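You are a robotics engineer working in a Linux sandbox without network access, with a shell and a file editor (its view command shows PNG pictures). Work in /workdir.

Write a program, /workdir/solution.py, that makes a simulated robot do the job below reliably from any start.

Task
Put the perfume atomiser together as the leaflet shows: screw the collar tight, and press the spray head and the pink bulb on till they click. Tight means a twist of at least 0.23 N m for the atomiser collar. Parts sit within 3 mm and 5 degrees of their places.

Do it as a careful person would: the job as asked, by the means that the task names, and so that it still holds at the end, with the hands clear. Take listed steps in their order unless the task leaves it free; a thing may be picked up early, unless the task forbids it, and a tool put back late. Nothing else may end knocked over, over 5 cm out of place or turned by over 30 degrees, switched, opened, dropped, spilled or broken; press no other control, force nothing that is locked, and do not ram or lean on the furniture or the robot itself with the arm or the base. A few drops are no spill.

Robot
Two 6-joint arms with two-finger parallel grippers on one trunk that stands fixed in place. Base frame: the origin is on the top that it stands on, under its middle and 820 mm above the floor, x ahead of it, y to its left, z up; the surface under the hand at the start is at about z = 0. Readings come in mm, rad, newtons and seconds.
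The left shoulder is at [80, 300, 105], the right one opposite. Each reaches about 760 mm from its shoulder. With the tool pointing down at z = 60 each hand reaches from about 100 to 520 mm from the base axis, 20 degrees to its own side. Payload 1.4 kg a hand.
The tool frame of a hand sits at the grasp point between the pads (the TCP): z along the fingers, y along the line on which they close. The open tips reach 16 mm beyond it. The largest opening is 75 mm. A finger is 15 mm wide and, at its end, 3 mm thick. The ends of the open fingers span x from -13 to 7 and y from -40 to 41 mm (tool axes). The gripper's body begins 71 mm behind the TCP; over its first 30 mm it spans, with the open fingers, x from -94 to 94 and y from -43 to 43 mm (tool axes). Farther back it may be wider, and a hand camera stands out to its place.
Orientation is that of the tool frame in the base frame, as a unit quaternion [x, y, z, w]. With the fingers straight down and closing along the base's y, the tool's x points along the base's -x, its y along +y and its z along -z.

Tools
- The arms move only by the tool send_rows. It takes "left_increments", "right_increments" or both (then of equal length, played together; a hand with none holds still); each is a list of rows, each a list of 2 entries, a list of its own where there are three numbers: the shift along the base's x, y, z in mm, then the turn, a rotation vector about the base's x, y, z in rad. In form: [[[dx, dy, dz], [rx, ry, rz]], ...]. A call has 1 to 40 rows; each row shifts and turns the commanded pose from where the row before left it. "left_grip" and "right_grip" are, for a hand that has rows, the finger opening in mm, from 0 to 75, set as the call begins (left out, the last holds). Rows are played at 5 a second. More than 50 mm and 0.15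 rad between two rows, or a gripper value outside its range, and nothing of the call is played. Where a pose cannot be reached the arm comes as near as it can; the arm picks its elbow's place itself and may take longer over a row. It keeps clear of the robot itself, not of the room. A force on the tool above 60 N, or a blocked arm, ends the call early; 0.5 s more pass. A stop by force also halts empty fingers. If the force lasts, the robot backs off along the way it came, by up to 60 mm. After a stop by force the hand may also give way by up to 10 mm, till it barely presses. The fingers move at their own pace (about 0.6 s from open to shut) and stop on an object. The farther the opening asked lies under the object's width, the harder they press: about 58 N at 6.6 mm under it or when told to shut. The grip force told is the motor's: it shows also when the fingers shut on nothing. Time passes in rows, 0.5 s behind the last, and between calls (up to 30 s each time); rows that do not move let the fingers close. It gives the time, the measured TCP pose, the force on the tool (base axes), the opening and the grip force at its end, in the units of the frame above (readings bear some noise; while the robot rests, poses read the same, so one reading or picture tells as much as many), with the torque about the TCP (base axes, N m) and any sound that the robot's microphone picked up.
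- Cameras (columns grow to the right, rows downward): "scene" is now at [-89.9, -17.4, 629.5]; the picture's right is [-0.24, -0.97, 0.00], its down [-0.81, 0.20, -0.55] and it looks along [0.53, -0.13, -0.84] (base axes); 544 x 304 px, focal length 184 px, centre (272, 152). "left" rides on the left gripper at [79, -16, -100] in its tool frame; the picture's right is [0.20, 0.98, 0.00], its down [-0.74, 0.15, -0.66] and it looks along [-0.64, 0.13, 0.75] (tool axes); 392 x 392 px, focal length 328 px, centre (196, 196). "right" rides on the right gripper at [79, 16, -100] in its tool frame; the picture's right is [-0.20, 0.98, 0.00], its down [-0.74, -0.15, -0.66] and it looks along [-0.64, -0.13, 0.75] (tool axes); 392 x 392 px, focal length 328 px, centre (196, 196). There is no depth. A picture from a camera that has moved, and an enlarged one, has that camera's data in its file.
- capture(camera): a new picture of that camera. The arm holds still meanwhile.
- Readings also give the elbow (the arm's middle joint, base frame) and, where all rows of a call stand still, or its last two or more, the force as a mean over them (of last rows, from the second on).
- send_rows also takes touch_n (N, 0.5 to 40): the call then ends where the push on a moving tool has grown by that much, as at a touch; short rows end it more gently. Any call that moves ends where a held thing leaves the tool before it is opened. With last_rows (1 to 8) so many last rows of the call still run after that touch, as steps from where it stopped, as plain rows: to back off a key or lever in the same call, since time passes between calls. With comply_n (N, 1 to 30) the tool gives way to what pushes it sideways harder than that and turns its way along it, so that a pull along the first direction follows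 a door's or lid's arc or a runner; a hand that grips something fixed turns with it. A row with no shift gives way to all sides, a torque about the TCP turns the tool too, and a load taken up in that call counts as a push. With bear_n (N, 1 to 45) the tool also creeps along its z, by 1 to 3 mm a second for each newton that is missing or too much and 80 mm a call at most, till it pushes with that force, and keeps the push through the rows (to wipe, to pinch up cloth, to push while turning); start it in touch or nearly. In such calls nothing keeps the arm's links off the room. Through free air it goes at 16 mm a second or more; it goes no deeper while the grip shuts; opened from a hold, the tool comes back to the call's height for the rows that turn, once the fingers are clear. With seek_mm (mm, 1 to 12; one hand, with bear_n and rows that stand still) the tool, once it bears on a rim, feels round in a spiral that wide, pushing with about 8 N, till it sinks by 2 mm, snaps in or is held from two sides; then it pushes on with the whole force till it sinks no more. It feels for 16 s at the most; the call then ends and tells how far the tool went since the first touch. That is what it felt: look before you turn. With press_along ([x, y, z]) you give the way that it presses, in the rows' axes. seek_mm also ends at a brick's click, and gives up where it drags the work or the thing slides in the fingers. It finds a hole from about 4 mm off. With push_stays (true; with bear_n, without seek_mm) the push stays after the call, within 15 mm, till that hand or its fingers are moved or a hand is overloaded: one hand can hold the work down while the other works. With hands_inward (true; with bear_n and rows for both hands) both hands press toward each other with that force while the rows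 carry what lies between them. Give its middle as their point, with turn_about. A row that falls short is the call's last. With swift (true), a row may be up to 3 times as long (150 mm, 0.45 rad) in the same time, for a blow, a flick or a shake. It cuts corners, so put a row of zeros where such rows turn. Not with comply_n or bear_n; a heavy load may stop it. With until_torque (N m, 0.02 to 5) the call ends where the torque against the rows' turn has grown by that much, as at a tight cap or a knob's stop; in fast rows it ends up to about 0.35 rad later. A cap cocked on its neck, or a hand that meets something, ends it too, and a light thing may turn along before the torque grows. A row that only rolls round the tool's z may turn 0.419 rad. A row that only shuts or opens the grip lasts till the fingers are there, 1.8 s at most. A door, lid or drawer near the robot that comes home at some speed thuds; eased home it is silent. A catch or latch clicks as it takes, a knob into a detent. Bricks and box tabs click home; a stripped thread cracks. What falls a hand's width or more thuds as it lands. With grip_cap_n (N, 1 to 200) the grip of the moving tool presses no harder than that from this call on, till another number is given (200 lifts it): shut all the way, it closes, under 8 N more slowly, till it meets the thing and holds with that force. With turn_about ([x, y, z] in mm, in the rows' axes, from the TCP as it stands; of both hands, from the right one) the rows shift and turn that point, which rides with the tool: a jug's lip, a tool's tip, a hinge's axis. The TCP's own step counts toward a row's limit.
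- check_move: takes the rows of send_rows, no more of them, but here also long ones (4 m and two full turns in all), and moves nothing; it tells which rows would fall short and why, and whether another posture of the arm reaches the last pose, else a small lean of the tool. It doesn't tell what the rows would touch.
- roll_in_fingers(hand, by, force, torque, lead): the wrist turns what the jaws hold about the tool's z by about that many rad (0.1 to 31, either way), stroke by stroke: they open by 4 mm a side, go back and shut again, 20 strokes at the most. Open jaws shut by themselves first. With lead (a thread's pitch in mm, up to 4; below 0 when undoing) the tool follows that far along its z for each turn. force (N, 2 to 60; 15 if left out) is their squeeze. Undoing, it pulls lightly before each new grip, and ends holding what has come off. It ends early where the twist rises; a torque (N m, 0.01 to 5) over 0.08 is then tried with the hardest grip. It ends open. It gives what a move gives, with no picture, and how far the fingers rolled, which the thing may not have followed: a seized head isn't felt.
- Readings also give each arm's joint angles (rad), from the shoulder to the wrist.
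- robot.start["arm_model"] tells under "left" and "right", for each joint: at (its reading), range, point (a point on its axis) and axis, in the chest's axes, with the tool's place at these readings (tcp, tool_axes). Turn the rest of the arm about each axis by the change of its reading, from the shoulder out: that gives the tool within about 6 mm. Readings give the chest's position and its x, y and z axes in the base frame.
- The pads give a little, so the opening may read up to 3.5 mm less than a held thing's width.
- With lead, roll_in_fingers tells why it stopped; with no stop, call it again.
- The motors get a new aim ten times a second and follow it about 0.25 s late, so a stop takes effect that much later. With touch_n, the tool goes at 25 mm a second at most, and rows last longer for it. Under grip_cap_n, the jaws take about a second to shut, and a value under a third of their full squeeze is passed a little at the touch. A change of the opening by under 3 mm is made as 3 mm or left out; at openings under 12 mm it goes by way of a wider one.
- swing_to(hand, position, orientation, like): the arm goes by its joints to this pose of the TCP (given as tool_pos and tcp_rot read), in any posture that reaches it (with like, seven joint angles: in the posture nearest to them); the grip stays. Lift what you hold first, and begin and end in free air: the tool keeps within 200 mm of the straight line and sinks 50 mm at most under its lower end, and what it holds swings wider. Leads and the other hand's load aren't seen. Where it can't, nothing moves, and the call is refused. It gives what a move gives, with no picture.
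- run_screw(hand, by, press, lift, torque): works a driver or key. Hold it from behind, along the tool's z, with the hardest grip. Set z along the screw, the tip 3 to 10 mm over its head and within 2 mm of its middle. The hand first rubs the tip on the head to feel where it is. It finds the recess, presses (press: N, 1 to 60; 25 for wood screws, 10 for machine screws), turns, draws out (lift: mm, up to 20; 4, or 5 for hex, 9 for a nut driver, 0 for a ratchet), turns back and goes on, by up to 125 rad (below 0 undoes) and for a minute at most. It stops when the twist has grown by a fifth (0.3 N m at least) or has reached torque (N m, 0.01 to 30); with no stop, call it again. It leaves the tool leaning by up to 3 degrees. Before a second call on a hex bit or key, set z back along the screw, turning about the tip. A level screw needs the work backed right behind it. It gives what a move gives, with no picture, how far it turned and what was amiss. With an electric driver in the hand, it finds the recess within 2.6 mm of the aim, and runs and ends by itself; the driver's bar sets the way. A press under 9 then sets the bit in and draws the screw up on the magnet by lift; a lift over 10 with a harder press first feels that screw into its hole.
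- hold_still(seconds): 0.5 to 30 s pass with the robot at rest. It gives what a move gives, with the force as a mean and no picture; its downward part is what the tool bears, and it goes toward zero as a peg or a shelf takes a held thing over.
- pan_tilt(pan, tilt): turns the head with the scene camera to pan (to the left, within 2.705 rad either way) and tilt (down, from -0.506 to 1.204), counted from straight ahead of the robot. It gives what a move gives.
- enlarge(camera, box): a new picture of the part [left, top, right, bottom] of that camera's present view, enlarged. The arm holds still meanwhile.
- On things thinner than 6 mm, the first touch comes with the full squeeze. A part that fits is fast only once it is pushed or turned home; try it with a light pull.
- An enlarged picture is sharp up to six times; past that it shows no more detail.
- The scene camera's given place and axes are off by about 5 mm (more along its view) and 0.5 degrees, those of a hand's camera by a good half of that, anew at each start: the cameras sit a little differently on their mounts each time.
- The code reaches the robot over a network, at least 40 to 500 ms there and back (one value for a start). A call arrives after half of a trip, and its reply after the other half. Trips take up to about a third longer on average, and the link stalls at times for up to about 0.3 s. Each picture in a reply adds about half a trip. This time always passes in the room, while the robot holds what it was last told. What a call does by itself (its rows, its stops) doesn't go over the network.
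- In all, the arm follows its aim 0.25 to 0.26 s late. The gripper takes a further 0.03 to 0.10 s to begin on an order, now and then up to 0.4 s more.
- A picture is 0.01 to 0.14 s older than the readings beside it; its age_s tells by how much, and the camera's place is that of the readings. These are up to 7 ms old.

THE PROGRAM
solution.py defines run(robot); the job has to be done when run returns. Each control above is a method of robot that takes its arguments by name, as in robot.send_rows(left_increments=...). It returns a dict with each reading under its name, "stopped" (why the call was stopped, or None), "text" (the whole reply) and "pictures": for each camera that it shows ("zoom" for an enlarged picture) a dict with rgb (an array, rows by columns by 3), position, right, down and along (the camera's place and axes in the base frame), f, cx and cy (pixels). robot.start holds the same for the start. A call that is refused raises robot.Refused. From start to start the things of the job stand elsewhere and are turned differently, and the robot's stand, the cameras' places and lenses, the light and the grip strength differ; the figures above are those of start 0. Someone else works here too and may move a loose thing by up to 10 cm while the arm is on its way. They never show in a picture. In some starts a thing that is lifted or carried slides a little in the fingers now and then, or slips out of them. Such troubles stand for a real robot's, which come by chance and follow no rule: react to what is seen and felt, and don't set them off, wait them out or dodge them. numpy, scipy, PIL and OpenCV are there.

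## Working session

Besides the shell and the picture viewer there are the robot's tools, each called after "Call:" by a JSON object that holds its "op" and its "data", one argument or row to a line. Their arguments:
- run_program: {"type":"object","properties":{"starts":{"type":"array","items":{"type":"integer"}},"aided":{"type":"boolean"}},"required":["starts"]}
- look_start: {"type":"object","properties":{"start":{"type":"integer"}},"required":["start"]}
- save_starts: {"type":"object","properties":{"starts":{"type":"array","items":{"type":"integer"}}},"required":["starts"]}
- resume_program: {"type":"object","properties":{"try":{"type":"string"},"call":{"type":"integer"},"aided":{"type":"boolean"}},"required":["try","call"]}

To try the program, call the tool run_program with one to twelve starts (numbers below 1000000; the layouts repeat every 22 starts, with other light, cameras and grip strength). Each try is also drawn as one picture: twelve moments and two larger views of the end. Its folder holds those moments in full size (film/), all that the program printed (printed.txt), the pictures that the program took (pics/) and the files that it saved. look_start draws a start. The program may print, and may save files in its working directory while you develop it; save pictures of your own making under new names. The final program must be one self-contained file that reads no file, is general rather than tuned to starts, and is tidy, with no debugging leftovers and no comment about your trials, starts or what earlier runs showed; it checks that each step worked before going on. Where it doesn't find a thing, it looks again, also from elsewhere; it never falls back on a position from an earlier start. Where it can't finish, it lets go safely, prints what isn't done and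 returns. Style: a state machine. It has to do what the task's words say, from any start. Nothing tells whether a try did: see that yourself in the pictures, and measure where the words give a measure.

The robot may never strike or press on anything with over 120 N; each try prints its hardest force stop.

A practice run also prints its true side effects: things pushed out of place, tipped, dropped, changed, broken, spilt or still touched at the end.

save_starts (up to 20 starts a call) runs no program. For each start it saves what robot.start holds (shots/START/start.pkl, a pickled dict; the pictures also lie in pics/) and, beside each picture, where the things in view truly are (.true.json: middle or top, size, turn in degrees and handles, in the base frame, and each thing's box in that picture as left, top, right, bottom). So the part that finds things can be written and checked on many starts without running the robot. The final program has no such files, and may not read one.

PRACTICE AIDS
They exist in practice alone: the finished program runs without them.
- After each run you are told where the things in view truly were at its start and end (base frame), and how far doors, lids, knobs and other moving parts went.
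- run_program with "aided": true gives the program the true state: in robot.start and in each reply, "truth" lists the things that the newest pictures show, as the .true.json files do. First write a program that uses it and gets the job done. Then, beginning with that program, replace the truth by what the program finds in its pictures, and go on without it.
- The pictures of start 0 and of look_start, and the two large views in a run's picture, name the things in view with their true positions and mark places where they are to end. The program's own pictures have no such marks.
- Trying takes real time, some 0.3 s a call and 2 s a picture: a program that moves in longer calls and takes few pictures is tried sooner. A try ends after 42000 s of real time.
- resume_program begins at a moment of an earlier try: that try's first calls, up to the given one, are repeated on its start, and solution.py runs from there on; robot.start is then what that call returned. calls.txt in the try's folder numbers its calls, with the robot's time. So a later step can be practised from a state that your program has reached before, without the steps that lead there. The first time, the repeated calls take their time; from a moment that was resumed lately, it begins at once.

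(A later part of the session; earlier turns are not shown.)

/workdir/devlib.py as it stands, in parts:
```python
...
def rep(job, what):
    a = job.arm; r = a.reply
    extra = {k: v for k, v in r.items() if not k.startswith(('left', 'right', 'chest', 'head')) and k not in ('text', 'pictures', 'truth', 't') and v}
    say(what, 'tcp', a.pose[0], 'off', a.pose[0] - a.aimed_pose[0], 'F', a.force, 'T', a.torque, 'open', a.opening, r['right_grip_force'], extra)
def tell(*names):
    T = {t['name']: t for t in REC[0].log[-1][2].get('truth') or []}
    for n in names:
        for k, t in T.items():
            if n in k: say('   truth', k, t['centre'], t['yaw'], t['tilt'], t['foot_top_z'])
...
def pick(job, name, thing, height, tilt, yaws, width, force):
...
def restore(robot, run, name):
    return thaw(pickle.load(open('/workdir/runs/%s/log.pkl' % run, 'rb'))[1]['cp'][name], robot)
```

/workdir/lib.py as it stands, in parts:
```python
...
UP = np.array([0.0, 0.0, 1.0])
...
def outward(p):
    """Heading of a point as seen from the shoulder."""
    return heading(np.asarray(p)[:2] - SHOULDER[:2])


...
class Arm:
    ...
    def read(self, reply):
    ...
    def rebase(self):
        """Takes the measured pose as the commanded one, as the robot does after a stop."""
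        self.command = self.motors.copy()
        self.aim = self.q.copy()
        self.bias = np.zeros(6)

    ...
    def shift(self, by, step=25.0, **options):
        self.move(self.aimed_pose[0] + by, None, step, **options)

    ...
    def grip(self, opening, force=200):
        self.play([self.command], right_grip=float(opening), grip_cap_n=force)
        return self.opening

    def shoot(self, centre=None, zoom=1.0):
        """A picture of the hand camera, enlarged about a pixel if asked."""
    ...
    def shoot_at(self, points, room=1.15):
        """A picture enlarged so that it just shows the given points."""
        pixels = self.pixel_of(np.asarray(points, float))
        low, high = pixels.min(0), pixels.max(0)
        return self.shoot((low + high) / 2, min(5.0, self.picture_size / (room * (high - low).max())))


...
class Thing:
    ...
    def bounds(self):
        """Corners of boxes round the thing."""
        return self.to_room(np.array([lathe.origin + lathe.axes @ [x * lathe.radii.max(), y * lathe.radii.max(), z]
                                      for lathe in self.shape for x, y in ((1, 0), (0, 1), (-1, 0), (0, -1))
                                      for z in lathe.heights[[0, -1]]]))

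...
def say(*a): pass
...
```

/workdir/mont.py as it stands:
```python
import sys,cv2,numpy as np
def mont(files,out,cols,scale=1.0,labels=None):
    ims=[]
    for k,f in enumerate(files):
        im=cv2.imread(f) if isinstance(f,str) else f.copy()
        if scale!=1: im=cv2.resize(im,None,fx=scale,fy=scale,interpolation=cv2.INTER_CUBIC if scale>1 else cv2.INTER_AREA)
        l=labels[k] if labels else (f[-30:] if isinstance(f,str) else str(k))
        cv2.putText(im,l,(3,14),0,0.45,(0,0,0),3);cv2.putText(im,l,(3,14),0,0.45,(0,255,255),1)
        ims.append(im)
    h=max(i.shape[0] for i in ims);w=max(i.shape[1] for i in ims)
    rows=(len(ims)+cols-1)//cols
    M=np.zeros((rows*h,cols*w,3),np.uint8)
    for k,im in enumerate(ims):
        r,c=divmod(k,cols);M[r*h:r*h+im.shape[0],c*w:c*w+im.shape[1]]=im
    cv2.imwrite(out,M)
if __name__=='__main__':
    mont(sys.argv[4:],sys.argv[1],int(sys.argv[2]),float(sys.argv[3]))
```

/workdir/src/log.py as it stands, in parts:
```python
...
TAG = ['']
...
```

```bash
cd /workdir && cat src/g_room.py src/h_survey.py src/j_job.py src/log.py devlib.py dev1.py build.py off.py show.py
```

```text
# ------------------------------------------------------------ room and paths

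def strew(corners, spacing=7.0):
    """Points along all connections between the given corners."""
    runs = [a + (b - a) * np.linspace(0, 1, int(norm(b - a) / spacing) + 2)[:, None]
            for i, a in enumerate(corners) for b in corners[:i]]
    return np.unique(np.round(np.vstack(runs) / 3), axis=0) * 3


FINGER_POINTS = np.vstack([FINGER, strew(FINGER[:8]), strew(FINGER[[4, 5, 6, 7, 9, 10, 11, 12]], 12)])
BODY_POINTS = np.vstack([
    strew(RAIL[RAIL[:, 2] > -70], 14), RAIL,
    strew(np.array([[x, y, z] for x in (60, 98) for y in (-3, 35) for z in (-80, -118)], float), 14)])


def hand_points(p, R, opening):
    finger = FINGER_POINTS + [0, opening / 2, 0]
    return p + np.vstack([finger, finger * [1, -1, 1], BODY_POINTS]) @ R.T


class Room:
    """What the hand has to keep clear of: upright posts on the board, and the clutter round it."""

    CLUTTER_TOP = 120.0
    ROBOT = [(SHOULDER[:2], 92.0, 260.0), (np.zeros(2), 80.0, 700.0)]

    def __init__(self):
        self.board = None
        self.posts = {}

    def gaps(self, points, posts):
        """Distance of each point to the nearest obstacle."""
        x, y, z = points.T
        gap = z - self.CLUTTER_TOP
        if self.board:
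            u, v, _ = self.board.local(points).T * self.board.scale
            half = BOARD_HALF * self.board.scale
            gap = np.maximum(gap, np.minimum(half[1] + 42 - v, half[0] + 100 - np.abs(u)))
        for middle, radius, top in posts:
            gap = np.minimum(gap, np.maximum(np.hypot(x - middle[0], y - middle[1]) - radius, z - top))
        return gap

    def clearance(self, p, R, opening, without=()):
        posts = [post for name, post in self.posts.items() if name not in without]
        return self.gaps(hand_points(p, R, opening), posts + self.ROBOT).min()


def nearest_reachable(arm, p, R, margin=0.05):
    """Joint angles for a pose, with the fingers swung outward as far as the wrist's stop demands."""
    axis = rot_z(outward(p))[:, 1]
    for tilt in np.arange(0, 0.9, 0.03):
        q = arm.joints_for(p, rot(-axis * tilt) @ R)
        if q[3] < JOINT_HIGH[3] - margin:
            break
    return q


def travel(arm, room, p, R, load=0.0):
    """Goes up, across above everything, and down to a pose; a held thing hangs `load` below the TCP."""
    p0, R0 = arm.aimed_pose
    goal = arm.joints_for(p, R)
    if joint_margin(goal) < 0:
        raise Trouble("a pose is out of reach")
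    posts = list(room.posts.values())

    def column(q, foot, frame, level):
        heights = np.linspace(foot[2], level, max(0, int(np.ceil((level - foot[2]) / 20))) + 1)[1:]
        return [q] + [nearest_reachable(arm, np.r_[foot[:2], z], frame) for z in heights]

    lowest = max([top for _, _, top in posts], default=0) + max(16, load) + 12
    for level in np.arange(lowest, 300, 10.0):
        rise, sink = column(arm.aim, p0, R0, level), column(goal, p, R, level)[::-1]
        if np.isnan(rise + sink).any():
            break
        across = arm.arc(rise[-1], sink[0], 0.5)
        if all(room.gaps(hand_points(*forward(q + arm.offsets), arm.opening), posts).min() > 8 for q in across):
            stops = rise + sink
            return arm.run([q for a, b in zip(stops, stops[1:]) for q in arm.arc(a, b)])
    raise Trouble("no free way for the hand")


def viewpoints(arm, room, target, bearing):
    """Free poses of the TCP from which the camera sees a point, the nearest and best turned first."""
    place, axes = arm.camera_in_tool()
    poses = []
    for turn in (0, 0.25, -0.25, 0.5, -0.5, 0.9, -0.9):
        for tilt in (0.0, 0.15, 0.3, 0.45):
            R = rot(-rot_z(outward(target))[:, 1] * tilt) @ tool_frame(bearing + turn)
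            for distance in range(140, 320, 20):
                for row in (0.0, -0.17, -0.33):
                    p = target - R @ (place + distance * axes @ [0, np.sin(row), np.cos(row)])
                    poses.append((distance + 110 * abs(turn) + 30 * tilt + 40 * row, p, R))
    for _, p, R in sorted(poses, key=lambda pose: pose[0]):
        if joint_margin(arm.joints_for(p, R)) > 0.04 and room.clearance(p, R, arm.opening) > 10:
            yield p, R


# ------------------------------------------------------------------ survey

SURVEY = np.array([[-0.4, -0.25, 1.75, 1.45, 1.3, 1.8], [-0.05, -0.65, 1.7, 1.4, 1.3, 1.85],
                   [0.4, -0.55, 1.65, 1.45, 1.0, 1.8], [0.4, -0.45, 1.65, 1.35, 1.05, 1.65],
                   [0.35, -0.4, 1.85, 1.35, 0.8, 1.85], [-0.3, -0.2, 1.55, 1.45, 1.5, 1.85]])
POSTURE_LOW = np.array([-0.9, -0.7, 1.2, 0.7, 1.15, -1.7])
POSTURE_HIGH = np.array([1.3, 0.5, 2.3, 1.5, 2.0, 1.7])


def free_postures(arm, room, count=4000):
    """Joint angles, spread over the work space, at which the hand is clear of everything."""
    postures = np.random.default_rng(0).uniform(POSTURE_LOW, POSTURE_HIGH, (count, 6))
    poses = [forward(q + arm.offsets) for q in postures]
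    return [(q, pose) for q, pose in zip(postures, poses)
            if 150 < pose[0][2] < 240 and room.clearance(*pose, 75.0) > 18]


def in_clear_view(arm, points, pose):
    """Which points show in the part of the picture that the fingers leave free."""
    u, v = (arm.pixel_of(points, pose) / arm.picture_size).T
    return (np.abs(u - 0.5) < 0.46) & (v > 0.04) & (v < 0.56)


def border_postures(arm, board, candidates, count):
    """Postures as unlike each other as can be that show a corner of the mat, every corner in turn."""
    corners = board.corners()
    showing = []
    for i, corner in enumerate(corners):
        arms = corner + 70 * unit(corners[[i - 1, (i + 1) % 4]] - corner)
        showing.append([q for q, pose in candidates if in_clear_view(arm, np.vstack([corner, arms]), pose).all()])
    chosen = []
    for postures in [np.array(found) for found in showing if found] * count:
        taken = np.array(chosen + list(SURVEY[:3]))
        chosen.append(postures[norm((postures[:, None] - taken) * [0.5, 1, 1, 2, 2, 1]).min(1).argmax()])
    return sorted(chosen[:count], key=lambda q: -q[5])


# --------------------------------------------------------------------- job

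POSTS = {"tube": (12, 89), "ring": (10, 19), "head": (10, 42), "bulb": (20, 65)}
MIDDLES = {"flacon": 72.0, "tube": 8.0, "ring": 3.0, "collar": 12.0, "head": 16.0, "bulb": 28.0}


class Job:

    def __init__(self, robot):
        self.robot = robot
        self.arm, self.room = Arm(robot), Room()
        self.board, self.gain = None, None
        self.things = {}
        self.held = None

    # ------------------------------------------------------------ looking

    def on_stand(self, name):
        place, stand = STANDS[name]
        return Thing(SHAPES[name] + stand, self.board.scale, self.board.point(*place), rot_z(self.board.yaw))

    def go_and_look(self, thing, height, bearing):
        """A close picture of a thing from about the given bearing."""
        for pose in viewpoints(self.arm, self.room, thing.point(height), bearing):
            travel(self.arm, self.room, *pose)
            return self.arm.shoot_at(thing.bounds()[thing.bounds()[:, 2] > thing.point(height)[2] - 30], 1.3)
        raise Trouble("no place to look from")

    def survey(self):
        arm, room, shots = self.arm, self.room, []
        for q in SURVEY:
            travel(arm, room, *forward(q))
            shots.append(arm.shoot())
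            if len(shots) >= 3:
                try:
                    self.gain = mat_gain(shots)
                    self.board = rough_board(shots, self.gain)
                    break
                except Trouble:
                    continue
        for q in border_postures(arm, self.board, free_postures(arm, room), 7):
            travel(arm, room, *forward(q))
            shots.append(arm.shoot())
        self.views = [(shot, mat_borders(shot, self.gain)) for shot in shots]
        self.board, misfit = calibrate(arm, self.board, self.views, [])
        say('cal1', self.board.middle, np.degrees(self.board.yaw), '%.3f' % self.board.scale, misfit, arm.offsets * 1e3, arm.mount_shift)  #D

    def fine_tune(self):
        self.room.board = self.board
        self.room.posts = {"all": (self.board.middle, 400.0, self.board.point(0, 0, 92)[2])}
        marks = []
        for name, turns in (("head", (-0.9, 0.9)), ("ring", (1.0, -1.0)), ("tube", (-0.9, 0.9))):
            thing = self.on_stand(name)
            for turn in turns:
                shot = self.go_and_look(thing, MIDDLES[name], outward(thing.p) + turn)
                fitted, share = refine(thing, thing.leeway(5.0), [shot], best_shift(thing, [shot], 6))
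                say('mark', name, share, fitted.p - thing.p)  #D
                if share > 0.55:
                    point = fitted.point(MIDDLES[name])
                    marks.append((shot, np.add(STANDS[name][0], UP * MIDDLES[name]), shot.project(point),
                                  norm(point - shot.place) / thing.scale))
        self.board, misfit = calibrate(self.arm, self.board, self.views, marks)
        say('cal2', self.board.middle, np.degrees(self.board.yaw), '%.3f' % self.board.scale, misfit, self.arm.offsets * 1e3, self.arm.mount_shift)  #D


import pickle, traceback
np.set_printoptions(precision=2, suppress=True, linewidth=170)
class Rec:
    def __init__(s, robot):
        s._r = robot; s.start = robot.start; s.Refused = robot.Refused; s.log = [('start', {}, robot.start)]
    def __getattr__(s, name):
        f = getattr(s._r, name)
        def g(**k):
            r = f(**k); s.log.append((name, k, r)); return r
        return g
LOG = []; KEEP = {}; REC = []
def say(*a):
    LOG.append('[%d] ' % (len(REC[0].log) - 1) + ' '.join(('%.2f' % x if isinstance(x, (float, np.floating)) else str(x)) for x in a))
TAG = ['']
_shoot = Arm.shoot
def _logged(arm, *a, **k):
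    s = _shoot(arm, *a, **k); s.call = len(REC[0].log) - 1
    KEEP.setdefault('shots', {})[s.call] = dict(side=arm.side.copy(), tag=TAG[0], cal=(arm.offsets, arm.mount_shift, arm.mount_turn))
    return s
Arm.shoot = _logged
def truth_now():
    T = {}
    for e in REC[0].log:
        for t in e[2].get('truth', None) or []: T[t['name']] = t
    return T
def run(robot):
    rec = Rec(robot); REC.append(rec)
    try: dev(rec)
    except BaseException:
        say(traceback.format_exc()); print(traceback.format_exc()[-600:])
    pickle.dump((rec.log, KEEP), open('log.pkl', 'wb'))
    open('say.txt', 'w').write('\n'.join(LOG) + '\n')
def to_model(job, name, T=None):
    T = T or truth_now(); tb = T['atomiser parts board']; board = job.board
    t = T[name]; d = np.array(t['centre']) - tb['centre']
    p = board.middle + rot_z(board.yaw - np.radians(tb['yaw'])) @ d
    p[2] = board.middle[2] + t['foot_top_z'][0] - tb['foot_top_z'][0] - 8 * board.scale
    return p
def posts(job):
    b = job.board; s = b.scale; z = b.middle[2]; job.room.board = b
    P = job.room.posts = {n: (b.point(*STANDS[n][0]), r * s, z + h * s) for n, (r, h) in POSTS.items()}
    fl, co = job.things['flacon'].p, job.things['collar'].p
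    P.update(flacon=(fl, 33 * s, z + 60 * s), neck=(fl, 12, z + 80 * s), collar=(co, 17 * s, z + 20 * s), mat=(b.middle, 400, z), nozzle=(b.point(80.7, -46), 9, z + 30 * s))
def setup(robot):
    job = Job(robot); TAG[0] = 'survey'; job.survey()
    TAG[0] = 'mark'; job.fine_tune()
    for n, tn in (('flacon', 'cut glass flacon'), ('collar', 'atomiser collar')):
        t = Thing(SHAPES[n], job.board.scale, to_model(job, tn)); t.p[2] = job.board.middle[2]; TAG[0] = n
        S = [job.go_and_look(t, MIDDLES[n], outward(t.p) + b) for b in (0.8, -0.8)]
        f, share = refine(t, t.leeway([3, 3, 1], 0.002), S, best_shift(t, S, 4)); job.things[n] = f
        say(n, f.p, f.p - t.p, share); assert share > .4
    posts(job)
    return job
def rep(job, what):
    a = job.arm; r = a.reply
    extra = {k: v for k, v in r.items() if not k.startswith(('left', 'right', 'chest', 'head')) and k not in ('text', 'pictures', 'truth', 't') and v}
    say(what, 'tcp', a.pose[0], 'off', a.pose[0] - a.aimed_pose[0], 'F', a.force, 'T', a.torque, 'open', a.opening, r['right_grip_force'], extra)
def tell(*names):
    T = {t['name']: t for t in REC[0].log[-1][2].get('truth') or []}
    for n in names:
        for k, t in T.items():
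            if n in k: say('   truth', k, t['centre'], t['yaw'], t['tilt'], t['foot_top_z'])
def in_tool(arm, t):
    p, R = arm.pose
    return t.posed((t.p - p) @ R, R.T @ t.R)
def in_room(arm, t):
    p, R = arm.pose
    return t.posed(p + R @ t.p, R @ t.R)
def pick(job, name, thing, height, tilt, yaws, width, force):
    arm, room = job.arm, job.room
    p = thing.point(height); top = thing.bounds()[:, 2].max()
    def merit(yaw):
        R = tool_frame(yaw, tilt)
        if min(joint_margin(arm.joints_for(p + z * UP, R)) for z in (0, 30)) < .05: return -99
        return min(12, room.clearance(p, R, width + 22, (name, 'mat', 'nozzle'))) - abs(yaw - outward(p))
    yaw = max(yaws, key=merit); R = tool_frame(yaw, tilt); say('yaw', yaw - outward(p), merit(yaw))
    arm.grip(width + 22)
    travel(arm, room, np.r_[p[:2], top + 22], R)
    TAG[0] = 'pre ' + name; S = [arm.shoot_at(thing.bounds()[thing.bounds()[:, 2] > top - 60], 1.3)]
    f, share = refine(thing, thing.leeway([4, 4, .4], 0.002), S, best_shift(thing, S, 9)); say('pre', name, f.p - thing.p, share); assert share > .4
    p = f.point(height)
    arm.move(p + 6 * UP, R, step=10); arm.settle(p, R, within=0.7); rep(job, 'at grasp')
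    held = in_tool(arm, f.posed(f.p)); held.shape = SHAPES[name]
    arm.grip(0, force); rep(job, 'gripped')
    return held
def look_held(job, name, held):
    arm = job.arm; t = in_room(arm, held); p, R = arm.pose
    TAG[0] = 'held ' + name; S = [arm.shoot_at(t.bounds(), 1.3)]
    f, share = refine(t, t.leeway([1.5, .7, 1.5], [.01, .05, .05 * (name == 'head')], R, p), S, best_shift(t, S, 4, axes=R.T[:2]))
    h = in_tool(arm, f); say('held', name, h.p, 'was', held.p, 'axis', h.axis * 100, held.axis * 100, share); assert share > .3
    return h
def tool_for(held, p, axis, yaw_R):
    R = turn_onto(yaw_R @ held.axis, axis) @ yaw_R
    return p - R @ held.p, R
def freeze(o):
    if isinstance(o, (Job, Arm, Room, Board, Thing, Lathe)):
        return ('@obj', type(o).__name__, {k: freeze(v) for k, v in o.__dict__.items() if k not in ('robot', 'views', 'reply', 'shots')})
    if isinstance(o, dict): return {k: freeze(v) for k, v in o.items()}
    if isinstance(o, (list, tuple)): return type(o)(freeze(v) for v in o)
    return o.copy() if isinstance(o, np.ndarray) else o
def thaw(o, robot):
    if isinstance(o, tuple) and len(o) == 3 and isinstance(o[0], str) and o[0] == '@obj':
        x = object.__new__(globals()[o[1]]); x.__dict__.update({k: thaw(v, robot) for k, v in o[2].items()})
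        if o[1] in ('Job', 'Arm'): x.robot = robot
        if o[1] == 'Arm': x.read(robot.start)
        return x
    if isinstance(o, dict): return {k: thaw(v, robot) for k, v in o.items()}
    if isinstance(o, (list, tuple)): return type(o)(thaw(v, robot) for v in o)
    return o
def checkpoint(name, *state):
    KEEP.setdefault('cp', {})[name] = freeze(state); say('CHECKPOINT', name)
def restore(robot, run, name):
    return thaw(pickle.load(open('/workdir/runs/%s/log.pkl' % run, 'rb'))[1]['cp'][name], robot)
def dev(robot):
    job = setup(robot); arm, room = job.arm, job.room; s = job.board.scale; fl = job.things['flacon']
    t = job.on_stand('tube')
    held = pick(job, 'tube', t, 21, 0.3, [outward(t.p)], 8, 20)
    arm.shift(UP * 68, step=6); rep(job, 'lifted')
    held = look_held(job, 'tube', held); tell('tube')
    TAG[0] = 'tube whole'; h = in_room(arm, held); arm.shoot_at([h.point(30), h.point(-65)], 1.1)
    room.posts['tube'] = (t.p, 12, t.p[2])
    R = tool_frame(outward(fl.p), .3)
    p, R = tool_for(held, fl.point(NECK_TOP + 58), UP, R)
    travel(arm, room, p + 10 * UP, R, load=82)
    arm.settle(p, R, above=6); rep(job, 'hover')
    held = look_held(job, 'tube', held)
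    TAG[0] = 'hover'; arm.shoot_at(fl.bounds(), 2)
    arm.move(p - 25 * UP, R, step=4); rep(job, 'half in'); arm.shoot_at(fl.bounds(), 2.5)
    p, R = tool_for(held, fl.point(NECK_TOP + 2), UP, R)
    arm.move(p, R, step=4); rep(job, 'in'); arm.shoot_at(fl.bounds(), 2.5); tell('tube', 'flacon')
    arm.grip(30); rep(job, 'released')
    arm.shift(UP * 28, step=7)
    tube = Thing(SHAPES['tube'], s, fl.point(NECK_TOP))
    TAG[0] = 'placed'; S = [arm.shoot_at(tube.bounds(), 1.6)]; tell('tube', 'flacon')
    f, share = refine(tube, tube.leeway(1, .03), S, best_shift(tube, S, 3)); say('tube', f.p - tube.p, f.axis, share); tube = f
    room.posts['neck'] = (fl.p, 12, tube.point(STEM_TOP)[2])
    t = job.on_stand('ring')
    held = pick(job, 'ring', t, 14, 0.0, outward(t.p) + np.arange(-2, 2.1, .2), 18, 5)
    arm.shift(UP * 20, step=5); rep(job, 'lifted')
    held = look_held(job, 'ring', held); tell('ring')
    R = tool_frame(outward(fl.p), 0)
    p, R = tool_for(held, tube.point(STEM_TOP), tube.axis, R)
    travel(arm, room, p + 12 * UP, R, load=18)
    held = look_held(job, 'ring', held)
    TAG[0] = 'target'; S = [arm.shoot_at(tube.bounds(), 1.6)]
    f, share = refine(tube, tube.leeway(.7, .005), S, best_shift(tube, S, 2), [in_room(arm, held)]); say('tube', f.p - tube.p, share); tube = f
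    p, R = tool_for(held, tube.point(STEM_TOP - 1), tube.axis, R)
    arm.settle(p, R, above=4); rep(job, 'hover'); TAG[0] = 'hover'; arm.shoot_at(tube.bounds(), 1.8)
    arm.dip(11); rep(job, 'dipped'); arm.shoot_at(tube.bounds(), 1.8)
    p, R = tool_for(held, tube.point(8), tube.axis, R)
    arm.move(p, R, step=3); rep(job, 'down'); arm.shoot_at(tube.bounds(), 1.8)
    arm.grip(36); arm.shift(UP * 25, step=7); TAG[0] = 'placed'; arm.shoot_at(tube.bounds(), 1.8); tell('tube', 'flacon', 'ring')
    t = job.things['collar']
    held = pick(job, 'collar', t, 20, 0.0, outward(t.p) + np.arange(-2, 2.1, .2), 32, 30)
    arm.shift(UP * 25, step=8); rep(job, 'lifted')
    held = look_held(job, 'collar', held); tell('collar')
    R = tool_frame(outward(fl.p) + 1.5, 0)
    p, R = tool_for(held, tube.point(STEM_TOP + 4), UP, R)
    travel(arm, room, p, R, load=22)
    held = look_held(job, 'collar', held)
    TAG[0] = 'target'; S = [arm.shoot_at(np.vstack([tube.bounds(), fl.bounds()]), 1.3)]
    p, R = tool_for(held, tube.point(STEM_TOP - 17), UP, R)
    arm.move(p + 12 * UP, R, step=4)
    arm.settle(p, R, above=4); rep(job, 'hover'); TAG[0] = 'hover'; arm.shoot_at(tube.bounds(), 2.2)
    arm.dip(11); rep(job, 'dipped'); arm.shoot_at(tube.bounds(), 2.2)
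    p, R = tool_for(held, fl.point(NECK_TOP + 1), UP, R)
    arm.move(p, R, step=3); rep(job, 'down'); arm.shoot_at(tube.bounds(), 2.2); tell('tube', 'flacon', 'ring', 'collar')
    arm.play([arm.command]); checkpoint('collar', job, held, tube)
import sys,glob,re
src=''.join(open(f).read() for f in sorted(glob.glob('src/[a-k]_*.py')))
open('lib.py','w').write(src+'\ndef say(*a): pass\nKEEP={}\n')
if len(sys.argv)>1 and sys.argv[1]=='final':
    out=''.join(l for l in src.splitlines(True) if not l.rstrip().endswith('#D'))
else:
    out=src.replace('def run(robot):','def real_run(robot):')+open('src/log.py').read()+open('devlib.py').read()+open(sys.argv[1] if len(sys.argv)>1 else 'dev.py').read()
open('solution.py','w').write(out)
compile(out,'solution.py','exec')
import pickle,numpy as np,lib
from lib import *
np.set_printoptions(precision=2, suppress=True, linewidth=170)
class Fake:
    def __init__(s,start): s.start=start
def load(run):
    L=pickle.load(open(f'runs/{run}/log.pkl','rb'))
    keep={}
    if isinstance(L,tuple): L,keep=L
    start=L[0][2] if L[0][0]=='start' else None
    if start is None: start=pickle.load(open('shots/%s/start.pkl'%run.split('start')[1],'rb'))
    arm=Arm(Fake(start)); shots=[]; truth={}
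    for t in start.get('truth',[]) or []: truth[t['name']]=t
    for i,e in enumerate(L):
        r=e[2]
        if 'right_tool_pos' in r: arm.read(r)
        if e[0] in('capture','enlarge') and e[1].get('camera')=='right':
            info=keep.get('shots',{}).get(i)
            if info:
                arm.side=info['side']; arm.read(arm.reply); arm.offsets,arm.mount_shift,arm.mount_turn=info['cal']
            s=Shot(arm,r['pictures']['right' if e[0]=='capture' else 'zoom']); s.call=i; s.tag=info['tag'] if info else ''; s.motors=arm.motors; s.side=arm.side; s.kind=e[0]; s.truth={t['name']:t for t in r.get('truth',[]) or []}; shots.append(s)
        for t in r.get('truth',[]) or []: truth[t['name']]=t
    return arm,shots,truth,L,keep
from off import *
from mont import mont
import sys
def bgr(s): return np.clip(s.rgb,0,255).astype(np.uint8)[...,::-1].copy()
if __name__=='__main__':
    arm,shots,truth,L,keep=load(sys.argv[1])
    sel=[s for s in shots if any(s.tag.startswith(t) for t in sys.argv[2].split(','))]
    mont([cv2.rotate(bgr(s),cv2.ROTATE_180) for s in sel],'v/a.png',int(sys.argv[3]),float(sys.argv[4]),['%d %s'%(s.call,s.tag) for s in sel])
```

```bash
cd /workdir; ls runs; grep -v settle runs/015_start1/say.txt | cut -c1-260; grep -v settle runs/014_start1/say.txt | tail -22 | cut -c1-260
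```

```text
002_start1
004_start10
005_start10
006_start0
006_start1
007_start1
008_start1
008_start14
008_start2
009_start1
010_start9
011_start1
011_start16
011_start4
012_start1
012_start14
012_start17
012_start3
012_start4
012_start5
013_start1
014_start1
015_start1
[20] cal1 [ 325.46 -203.14   -1.02] -89.56 1.005 0.29 [ -0.01   5.25 -17.2  -68.09 -48.62 -49.9 ] [-0.9  -0.68  1.78]
[23] mark head 0.92 [-2.05 -0.03  3.47]
[25] mark head 0.92 [-0.85 -0.82  1.54]
[27] mark ring 0.98 [ 0.51 -0.09  1.69]
[29] mark ring 1.00 [-0.54 -1.52  2.03]
[31] mark tube 0.90 [-1.12 -1.71  1.9 ]
[33] mark tube 0.97 [-0.23 -0.99  1.37]
[33] cal2 [ 324.96 -203.94   -2.59] -89.57 1.003 0.45 [  0.    16.13 -18.22 -69.8  -47.82 -47.98] [ 0.06 -1.52  1.91]
[37] flacon [286.49 -44.94  -3.01] [-0.29  0.27 -0.42] 0.93
[41] collar [ 392.86 -245.43   -3.11] [-0.41 -1.   -0.53] 0.57
[41] yaw 0.00 12.00
[44] pre tube [ 0.44 -0.34 -0.25] 0.96
[50] at grasp tcp [ 350.64 -118.96   80.99] off [0.59 0.07 0.06] F [ 0.6 -0.3  1.8] T [-0.01  0.06  0.06] open 30.80 0.00 {}
[51] gripped tcp [ 350.12 -118.73   79.21] off [ 0.07  0.3  -1.72] F [0.1 0.  3.6] T [0.   0.02 0.07] open 6.80 16.80 {}
[52] lifted tcp [ 350.24 -117.96  148.1 ] off [ 0.19  1.07 -0.83] F [-4.1 -2.5 -2.4] T [ 0.04 -0.04  0.02] open 6.80 15.60 {}
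[53] held tube [ 5.73  0.14 18.55] was [ 6.74  0.29 20.03] axis [-29.34  -0.12 -95.6 ] [-29.52  -0.17 -95.54] 0.88
[53]    truth dip tube [332.0, -125.0, 115.0] -91.00 0 [73.0, 157.0]
[58] hover tcp [286.45 -45.98 159.28] off [ 0.17 -0.32  0.  ] F [ 0.2 -0.1  1.8] T [0.   0.02 0.05] open 6.80 16.10 {}
[59] held tube [ 5.    0.24 19.05] was [ 5.73  0.14 18.55] axis [-28.67   0.01 -95.8 ] [-29.34  -0.12 -95.6 ] 0.92
[61] half in tcp [287.04 -43.92 129.97] off [0.16 1.06 1.33] F [-0.7 -0.3  1.1] T [0.   0.07 0.09] open 6.80 16.20 {}
[63] in tcp [285.96 -44.9   97.58] off [-0.4   0.67 -0.15] F [1.8 0.4 2. ] T [-0.07  0.04  0.04] open 6.80 16.20 {}
[64]    truth dip tube [269.0, -52.0, 64.0] -75.00 1 [22.0, 107.0]
[64]    truth cut glass flacon [269.0, -51.0, 39.0] -136.00 0 [0.0, 79.0]
[65] released tcp [285.96 -44.9   97.48] off [-0.4   0.67 -0.25] F [-0.1 -0.9  0.9] T [-0.02 -0.01 -0.01] open 30.00 0.10 {}
[67]    truth dip tube [269.0, -51.0, 62.0] -75.00 0 [20.0, 105.0]
[67]    truth cut glass flacon [269.0, -51.0, 39.0] -136.00 0 [0.0, 79.0]
[67] tube [-0.52  0.44  0.52] [ 0.   -0.01  1.  ] 0.88
[67] yaw -0.60 4.60
[70] pre ring [1.21 1.14 0.2 ] 0.96
[77] at grasp tcp [ 295.56 -118.71   21.6 ] off [ 0.12 -0.95 -0.09] F [ 0.4 -1.3  3.1] T [-0.01  0.03  0.01] open 39.90 0.10 {}
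[78] gripped tcp [ 296.46 -117.82   20.76] off [ 1.02 -0.07 -0.92] F [-1.5 -0.5  2.7] T [ 0.04 -0.02 -0.03] open 17.50 7.40 {}
[79] Traceback (most recent call last):
  File "solution.py", line 979, in run
    try: dev(rec)
         ~~~^^^^^
  File "solution.py", line 1090, in dev
    arm.shift(UP * 20, step=5); rep(job, 'lifted')
    ~~~~~~~~~^^^^^^^^^^^^^^^^^
  File "solution.py", line 251, in shift
    self.move(self.aimed_pose[0] + by, None, step, **options)
    ~~~~~~~~~^^^^^^^^^^^^^^^^^^^^^^^^^^^^^^^^^^^^^^^^^^^^^^^^
  File "solution.py", line 248, in move
    self.run(self.line(np.asarray(p, float), R, step), **options)
    ~~~~~~~~^^^^^^^^^^^^^^^^^^^^^^^^^^^^^^^^^^^^^^^^^^^^^^^^^^^^^
  File "solution.py", line 245, in run
    raise Trouble("a move was stopped: %s" % (self.reply["stopped"] or "out of reach"))
<run_path>.Trouble: a move was stopped: stopped in row 5 (right hand): the held thing left the tool; the commanded pose is now the measured one

[81]    truth sealing ring [275.0, -124.0, 33.0] -93.00 1 [31.0, 35.0]
[83] held ring [-0.24 -0.62 13.19] was [ 0.01 -0.47 13.13] axis [ -1.58  -0.12 -99.99] [ -1.59   0.03 -99.99] 0.98
[84] tube [-0.89  0.49  0.1 ] 0.89
[90] hover tcp [284.36 -43.91 116.65] off [-0.11  0.11 -1.52] F [ 1.7 -0.4  2.3] T [-0.06  0.05  0.06] open 17.50 6.60 {}
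[92] dipped tcp [284.34 -43.4  104.48] off [-0.3   0.43 -3.33] F [-1.9 -3.4 -0.3] T [0.04 0.05 0.01] open 17.50 6.70 {}
[94] down tcp [285.7  -41.88  95.34] off [ 1.24  1.94 -2.01] F [3.8 3.8 1.8] T [-0.01  0.02  0.03] open 17.50 7.80 {}
[98]    truth dip tube [269.0, -49.0, 62.0] -73.00 0 [20.0, 105.0]
[98]    truth cut glass flacon [269.0, -50.0, 39.0] -135.00 0 [0.0, 79.0]
[98]    truth sealing ring [269.0, -49.0, 83.0] -48.00 0 [81.0, 85.0]
[98] yaw 1.80 9.95
[101] pre collar [2.6  0.53 0.03] 0.19
[101] Traceback (most recent call last):
  File "solution.py", line 979, in run
    try: dev(rec)
         ~~~^^^^^
  File "solution.py", line 1086, in dev
    held = pick(job, 'collar', t, 20, 0.0, outward(t.p) + np.arange(-2, 2.1, .2), 32, 30)
  File "solution.py", line 1031, in pick
    f, share = refine(thing, thing.leeway([1, 1, .4], 0.002), S, best_shift(thing, S, 3)); say('pre', name, f.p - thing.p, share); assert share > .4
                                                                                                                                          ^^^^^^^^^^
AssertionError
```

View /workdir/start0/pics/000_scene.png

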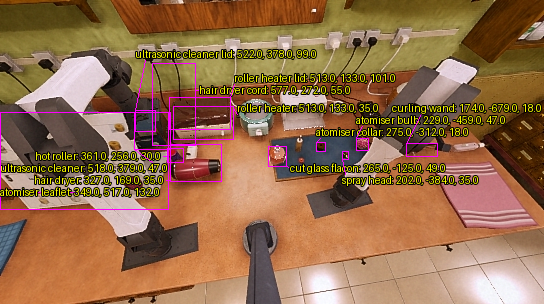

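```bash
cd /workdir && python3 - <<'E'
s=open('dev1.py').read()
s=s.replace("""    held = pick(job, 'ring', t, 14, 0.0, outward(t.p) + np.arange(-2, 2.1, .2), 18, 5)
    arm.shift(UP * 20, step=5); rep(job, 'lifted')
""","""    for attempt in range(3):
        held = pick(job, 'ring', t, 14, 0.0, outward(t.p) + np.arange(-2, 2.1, .2), 14, 10)
        try:
            arm.shift(UP * 20, step=5); rep(job, 'lifted'); break
        except Trouble as e:
            say('LOST', e); rep(job, 'lost'); arm.grip(36); arm.shift(UP * 20)
""")
open('dev1.py','w').write(s)
E
python3 build.py dev1.py
```

```text
(no output)
```

Call:
{"op": "run_program", "data": {
  "starts": [1],
  "aided": true
}}

```text
start 1: the program ran to its end; ended at 213 s after 120 calls; force stops 0; side effects: atom collar is still touched; picture: runs/016_start1/film.png
truly, at the start (base frame, mm): cut glass flacon middle [269.0, -51.0, 39.0], turned -136.0 degrees; atomiser collar middle [374.0, -251.0, 10.0], turned -177.0 degrees; atomiser bulb middle [300.0, -358.0, 38.0], turned -90.0 degrees; hair dryer switch middle [365.0, 291.0, 40.0], turned to -0.0 degrees (shut 0.0, open 50.0); hot roller middle [372.0, 348.0, 22.0], turned 90.0 degrees; hair dryer middle [348.0, 258.0, 28.0], turned -90.0 degrees; roller heater lid middle [537.0, 244.0, 94.0], turned to -0.0 degrees (shut 0.0, open 95.0); nail lamp button middle [561.0, -246.0, 101.0], slid to -0.0 (shut 0.0, open 3.0); roller heater switch middle [468.0, 169.0, 21.0], turned to -0.0 degrees (shut 0.0, open 50.0); atomiser parts board middle [306.0, -210.0, 27.0], turned -90.0 degrees; roller heater middle [538.0, 244.0, 27.0], turned -90.0 degrees; cleaner start button middle [445.0, 439.0, 17.0], slid to -0.0 (shut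 0.0, open 3.0); nail lamp middle [541.0, -191.0, 45.0], turned -90.0 degrees; curling wand cord middle [557.0, -417.0, 41.0]; toothbrush charger middle [567.0, -371.0, 9.0], turned -90.0 degrees; hair dryer cord middle [584.0, 391.0, 48.0]
truly, at the end (base frame, mm): cut glass flacon middle [269.0, -50.0, 39.0], turned -135.0 degrees; dip tube middle [269.0, -50.0, 62.0], turned -82.0 degrees; atomiser collar middle [269.0, -52.0, 98.0], turned -159.0 degrees; spray head middle [270.0, -288.0, 26.0], turned -90.0 degrees; atomiser bulb middle [304.0, -356.0, 38.0], turned -90.0 degrees; hair dryer switch middle [365.0, 291.0, 40.0], turned to -0.0 degrees (shut 0.0, open 50.0); hot roller middle [372.0, 348.0, 22.0], turned 90.0 degrees; hair dryer middle [348.0, 258.0, 28.0], turned -90.0 degrees; roller heater lid middle [537.0, 244.0, 94.0], turned to -0.0 degrees (shut 0.0, open 95.0); roller heater switch middle [468.0, 169.0, 21.0], turned to -0.0 degrees (shut 0.0, open 50.0); roller heater middle [538.0, 244.0, 27.0], turned -90.0 degrees; cleaner start button middle [445.0, 439.0, 17.0], slid to -0.0 (shut 0.0, open 3.0); atomiser parts board middle [308.0, -207.0, 27.0], turned -89.0 degrees; hair dryer cord middle [584.0, 391.0, 48.0]; ultrasonic cleaner lid middle [517.0, 489.0, 92.0], turned to -0.0 degrees (shut 0.0, open 100.0); ultrasonic cleaner middle [512.0, 489.0, 40.0], turned -90.0 degrees
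truly, parts that move: hair dryer switch turns from 0 (shut) to 50 (open) degrees: -0 at the start, -0 to -0 on the way, -0 at the end; roller heater lid turns from 0 (shut) to 95 (open) degrees: -0 at the start, -0 to -0 on the way, -0 at the end; nail lamp button slides from 0 (shut) to 3 (open) mm: -0 at the start, -0 to -0 on the way, -0 at the end; roller heater switch turns from 0 (shut) to 50 (open) degrees: -0 at the start, -0 to -0 on the way, -0 at the end; cleaner start button slides from 0 (shut) to 3 (open) mm: -0 at the start, -0 to -0 on the way, -0 at the end; ultrasonic cleaner lid turns from 0 (shut) to 100 (open) degrees: -0 at the start, -0 to -0 on the way, -0 at the end; curling wand switch turns from 0 (shut) to 50 (open) degrees: -0 at the start, -0 to -0 on the way, -0 at the end; wax heat dial turns from 0 (shut) to 140 (open) degrees: 0 at the start, 0 to 0 on the way, 0 at the end
```

```bash
cd /workdir && grep -v settle runs/016_start1/say.txt | tail -42 | cut -c1-220; python3 show.py 016_start1 "pre collar,held collar,target,hover" 5 0.7
```

```text
[50] held tube [ 6.33 -0.26 20.14] was [ 7.21 -0.1  21.03] axis [-29.84   0.02 -95.44] [-30.04   0.   -95.38] 0.88
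[50]    truth dip tube [332.0, -126.0, 114.0] -91.00 0 [72.0, 156.0]
[55] hover tcp [285.52 -45.46 160.57] off [-0.41  0.34  0.92] F [ 0.8 -1.   2.5] T [-0.01  0.12  0.07] open 6.80 16.10 {}
[56] held tube [ 5.82 -0.48 20.15] was [ 6.33 -0.26 20.14] axis [-29.53   0.13 -95.54] [-29.84   0.02 -95.44] 0.92
[58] half in tcp [284.7  -44.21 129.6 ] off [-1.83  0.91  0.59] F [ 0.8 -0.4  2.1] T [-0.02  0.07  0.09] open 6.80 17.00 {}
[60] in tcp [284.8  -44.58  98.7 ] off [-1.37  0.85  0.99] F [0.4 0.6 2. ] T [-0.05  0.06  0.02] open 6.80 16.60 {}
[61]    truth dip tube [269.0, -51.0, 65.0] -83.00 1 [23.0, 108.0]
[61]    truth cut glass flacon [269.0, -51.0, 39.0] -136.00 0 [0.0, 79.0]
[62] released tcp [284.36 -44.27  98.31] off [-1.81  1.17  0.59] F [ 0.3 -0.8  1.5] T [ 0.    0.05 -0.02] open 30.00 0.00 {}
[64]    truth dip tube [269.0, -51.0, 62.0] -82.00 0 [20.0, 105.0]
[64]    truth cut glass flacon [269.0, -51.0, 39.0] -136.00 0 [0.0, 79.0]
[64] tube [-0.75  0.34  0.34] [ 0.01 -0.01  1.  ] 0.93
[64] yaw -0.60 4.36
[67] pre ring [0.87 0.87 0.28] 0.96
[71] at grasp tcp [ 294.8  -117.9    21.05] off [-0.33  0.3   0.43] F [ 1.3 -0.7  1.8] T [0.03 0.04 0.04] open 36.10 0.10 {}
[72] gripped tcp [ 294.73 -116.95   20.46] off [-0.41  1.25 -0.15] F [-0.6  0.3  3.1] T [-0.02  0.03  0.02] open 17.10 11.40 {}
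[73] lifted tcp [ 293.66 -117.     39.58] off [-1.48  1.2  -1.03] F [ 0.8 -0.8 -2.9] T [ 0.05 -0.02 -0.05] open 17.10 12.50 {}
[74] held ring [-0.63 -0.52 13.89] was [-0.3  -0.26 14.47] axis [ -1.57  -0.35 -99.99] [  -0.12   -0.37 -100.  ] 0.92
[74]    truth sealing ring [276.0, -123.0, 31.0] -93.00 1 [29.0, 33.0]
[76] held ring [-0.67 -0.68 13.93] was [-0.63 -0.52 13.89] axis [ -1.35  -0.48 -99.99] [ -1.57  -0.35 -99.99] 0.96
[77] tube [-1.33  0.56  0.05] 0.83
[81] hover tcp [283.89 -44.4  118.09] off [0.29 0.46 0.21] F [ 0.2 -0.1  0.3] T [0.02 0.05 0.07] open 17.10 12.00 {}
[83] dipped tcp [283.75 -44.08 107.26] off [-0.01  0.59 -0.28] F [-0.7 -1.5  0.9] T [-0.01  0.07  0.01] open 17.10 12.50 {}
[85] down tcp [283.32 -44.19  93.7 ] off [-0.26  0.49 -3.38] F [3.5 3.8 0.9] T [-0.01  0.04  0.04] open 17.10 11.60 {}
[89]    truth dip tube [268.0, -50.0, 62.0] -82.00 0 [20.0, 105.0]
[89]    truth cut glass flacon [269.0, -50.0, 39.0] -135.00 0 [0.0, 79.0]
[89]    truth sealing ring [268.0, -50.0, 83.0] -47.00 0 [81.0, 85.0]
[89] yaw 1.80 10.15
[92] pre collar [ 2.95  4.14 -0.76] 0.93
[101] at grasp tcp [ 396.04 -241.13   14.14] off [-0.24  0.3  -0.54] F [-0.8 -0.6  1.7] T [0.04 0.08 0.04] open 54.30 0.10 {}
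[102] gripped tcp [ 395.44 -241.73   11.9 ] off [-0.85 -0.3  -2.78] F [ 0.2 -0.7  1.2] T [0.03 0.03 0.02] open 29.30 26.60 {}
[103] lifted tcp [ 395.43 -241.51   38.36] off [-0.86 -0.08 -1.31] F [ 0.  -1.5 -2. ] T [ 0.03 -0.04  0.02] open 29.30 26.60 {}
[104] held collar [-1.36 -0.08 17.69] was [ 0.37 -0.13 19.51] axis [   0.24    0.03 -100.  ] [  -0.02    0.1  -100.  ] 0.98
[104]    truth atomiser collar [375.0, -248.0, 36.0] 178.00 0 [27.0, 46.0]
[106] held collar [-1.44 -0.56 18.21] was [-1.36 -0.08 17.69] axis [   0.45   -0.07 -100.  ] [   0.24    0.03 -100.  ] 0.98
[114] hover tcp [285.49 -46.13 105.56] off [ 0.33 -0.29 -0.54] F [0.7 0.5 1.9] T [-0.03  0.06  0.09] open 29.30 26.70 {}
[116] dipped tcp [284.87 -45.96 100.59] off [-0.22 -0.01  4.75] F [-1.9 -2.8  4.6] T [0.04 0.05 0.06] open 29.30 26.20 {}
[118] down tcp [285.85 -45.75 100.44] off [-1.33  0.95  6.48] F [0.8 4.2 6.2] T [ 0.05  0.08 -0.04] open 29.30 26.90 {}
[119]    truth dip tube [269.0, -50.0, 62.0] -82.00 0 [20.0, 105.0]
[119]    truth cut glass flacon [269.0, -50.0, 39.0] -135.00 0 [0.0, 79.0]
[119]    truth atomiser collar [268.0, -52.0, 98.0] -159.00 1 [88.0, 108.0]
[120] CHECKPOINT collar
```

View /workdir/v/a.png

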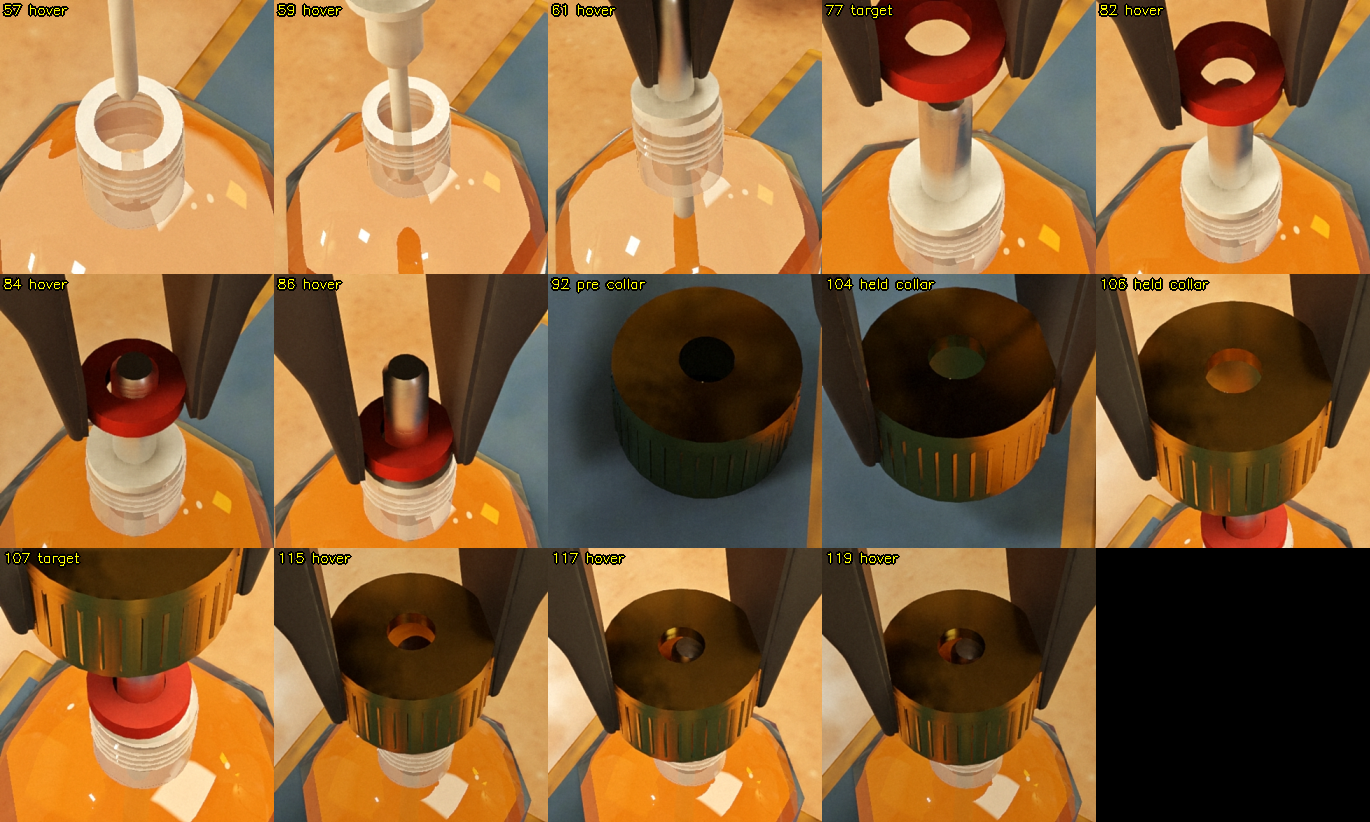

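```bash
cd /workdir && tail -3 runs/016_start1/calls.txt | cut -c1-200; cat > dev2.py <<'E'
def still(n): return [[[0,0,0],[0,0,0]]]*n
def dev(robot):
    job, held, tube = restore(robot, '016_start1', 'collar'); arm = job.arm; fl = job.things['flacon']
    rep(job, 'resumed')
    r = robot.send_rows(right_increments=still(5), bear_n=10, seek_mm=2.5); arm.read(r); arm.rebase(); rep(job, 'seek'); say(r['text'])
    TAG[0] = 'a'; arm.shoot_at(tube.bounds(), 2.5); tell('collar', 'flacon', 'tube')
    for k in range(2):
        r = robot.roll_in_fingers(hand='right', by=12, force=30, torque=0.3, lead=2.5); arm.read(r); arm.rebase(); rep(job, 'roll'); say(r['text'])
        arm.shoot_at(tube.bounds(), 2.5); tell('collar', 'flacon', 'tube')
    arm.shift(UP * 30, step=8); arm.shoot(); tell('collar', 'flacon', 'tube', 'board')
E
python3 build.py dev2.py
```

```text
118 211.3 s send_rows
119 211.5 s enlarge
120 212.5 s send_rows
```

Call:
{"op": "resume_program", "data": {
  "try": "016_start1",
  "call": 120,
  "aided": true
}}

```text
start 1: the program ran to its end; ended at 294 s after 8 calls; force stops 0; side effects: atom collar is still touched; picture: runs/017_start1/film.png
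truly, at the start (base frame, mm): cut glass flacon middle [269.0, -51.0, 39.0], turned -136.0 degrees; atomiser collar middle [374.0, -251.0, 10.0], turned -177.0 degrees; atomiser bulb middle [300.0, -358.0, 38.0], turned -90.0 degrees; hair dryer switch middle [365.0, 291.0, 40.0], turned to -0.0 degrees (shut 0.0, open 50.0); hot roller middle [372.0, 348.0, 22.0], turned 90.0 degrees; hair dryer middle [348.0, 258.0, 28.0], turned -90.0 degrees; roller heater lid middle [537.0, 244.0, 94.0], turned to -0.0 degrees (shut 0.0, open 95.0); nail lamp button middle [561.0, -246.0, 101.0], slid to -0.0 (shut 0.0, open 3.0); roller heater switch middle [468.0, 169.0, 21.0], turned to -0.0 degrees (shut 0.0, open 50.0); atomiser parts board middle [306.0, -210.0, 27.0], turned -90.0 degrees; roller heater middle [538.0, 244.0, 27.0], turned -90.0 degrees; cleaner start button middle [445.0, 439.0, 17.0], slid to -0.0 (shut 0.0, open 3.0); nail lamp middle [541.0, -191.0, 45.0], turned -90.0 degrees; curling wand cord middle [557.0, -417.0, 41.0]; toothbrush charger middle [567.0, -371.0, 9.0], turned -90.0 degrees; hair dryer cord middle [584.0, 391.0, 48.0]
truly, at the end (base frame, mm): cut glass flacon middle [259.0, -62.0, 64.0], turned -151.0 degrees; dip tube middle [260.0, -62.0, 87.0], turned -106.0 degrees; atomiser collar middle [260.0, -61.0, 109.0], turned 16.0 degrees; spray head middle [270.0, -288.0, 26.0], turned -90.0 degrees; atomiser bulb middle [304.0, -356.0, 38.0], turned -90.0 degrees; hair dryer switch middle [365.0, 291.0, 40.0], turned to -0.0 degrees (shut 0.0, open 50.0); hot roller middle [372.0, 348.0, 22.0], turned 90.0 degrees; hair dryer middle [348.0, 258.0, 28.0], turned -90.0 degrees; roller heater lid middle [537.0, 244.0, 94.0],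 turned to -0.0 degrees (shut 0.0, open 95.0); roller heater switch middle [468.0, 169.0, 21.0], turned to -0.0 degrees (shut 0.0, open 50.0); roller heater middle [538.0, 244.0, 27.0], turned -90.0 degrees; atomiser parts board middle [308.0, -207.0, 27.0], turned -89.0 degrees; cleaner start button middle [445.0, 439.0, 17.0], slid to -0.0 (shut 0.0, open 3.0); hair dryer cord middle [584.0, 391.0, 48.0]; ultrasonic cleaner lid middle [517.0, 489.0, 92.0], turned to -0.0 degrees (shut 0.0, open 100.0); ultrasonic cleaner middle [512.0, 489.0, 40.0], turned -90.0 degrees
truly, parts that move: hair dryer switch turns from 0 (shut) to 50 (open) degrees: -0 at the start, -0 to -0 on the way, -0 at the end; roller heater lid turns from 0 (shut) to 95 (open) degrees: -0 at the start, -0 to -0 on the way, -0 at the end; nail lamp button slides from 0 (shut) to 3 (open) mm: -0 at the start, -0 to -0 on the way, -0 at the end; roller heater switch turns from 0 (shut) to 50 (open) degrees: -0 at the start, -0 to -0 on the way, -0 at the end; cleaner start button slides from 0 (shut) to 3 (open) mm: -0 at the start, -0 to -0 on the way, -0 at the end; ultrasonic cleaner lid turns from 0 (shut) to 100 (open) degrees: -0 at the start, -0 to -0 on the way, -0 at the end; wide middle drawer slides from 0 (shut) to 240 (open) mm: 0 at the start, 0 to 0 on the way, 0 at the end
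```

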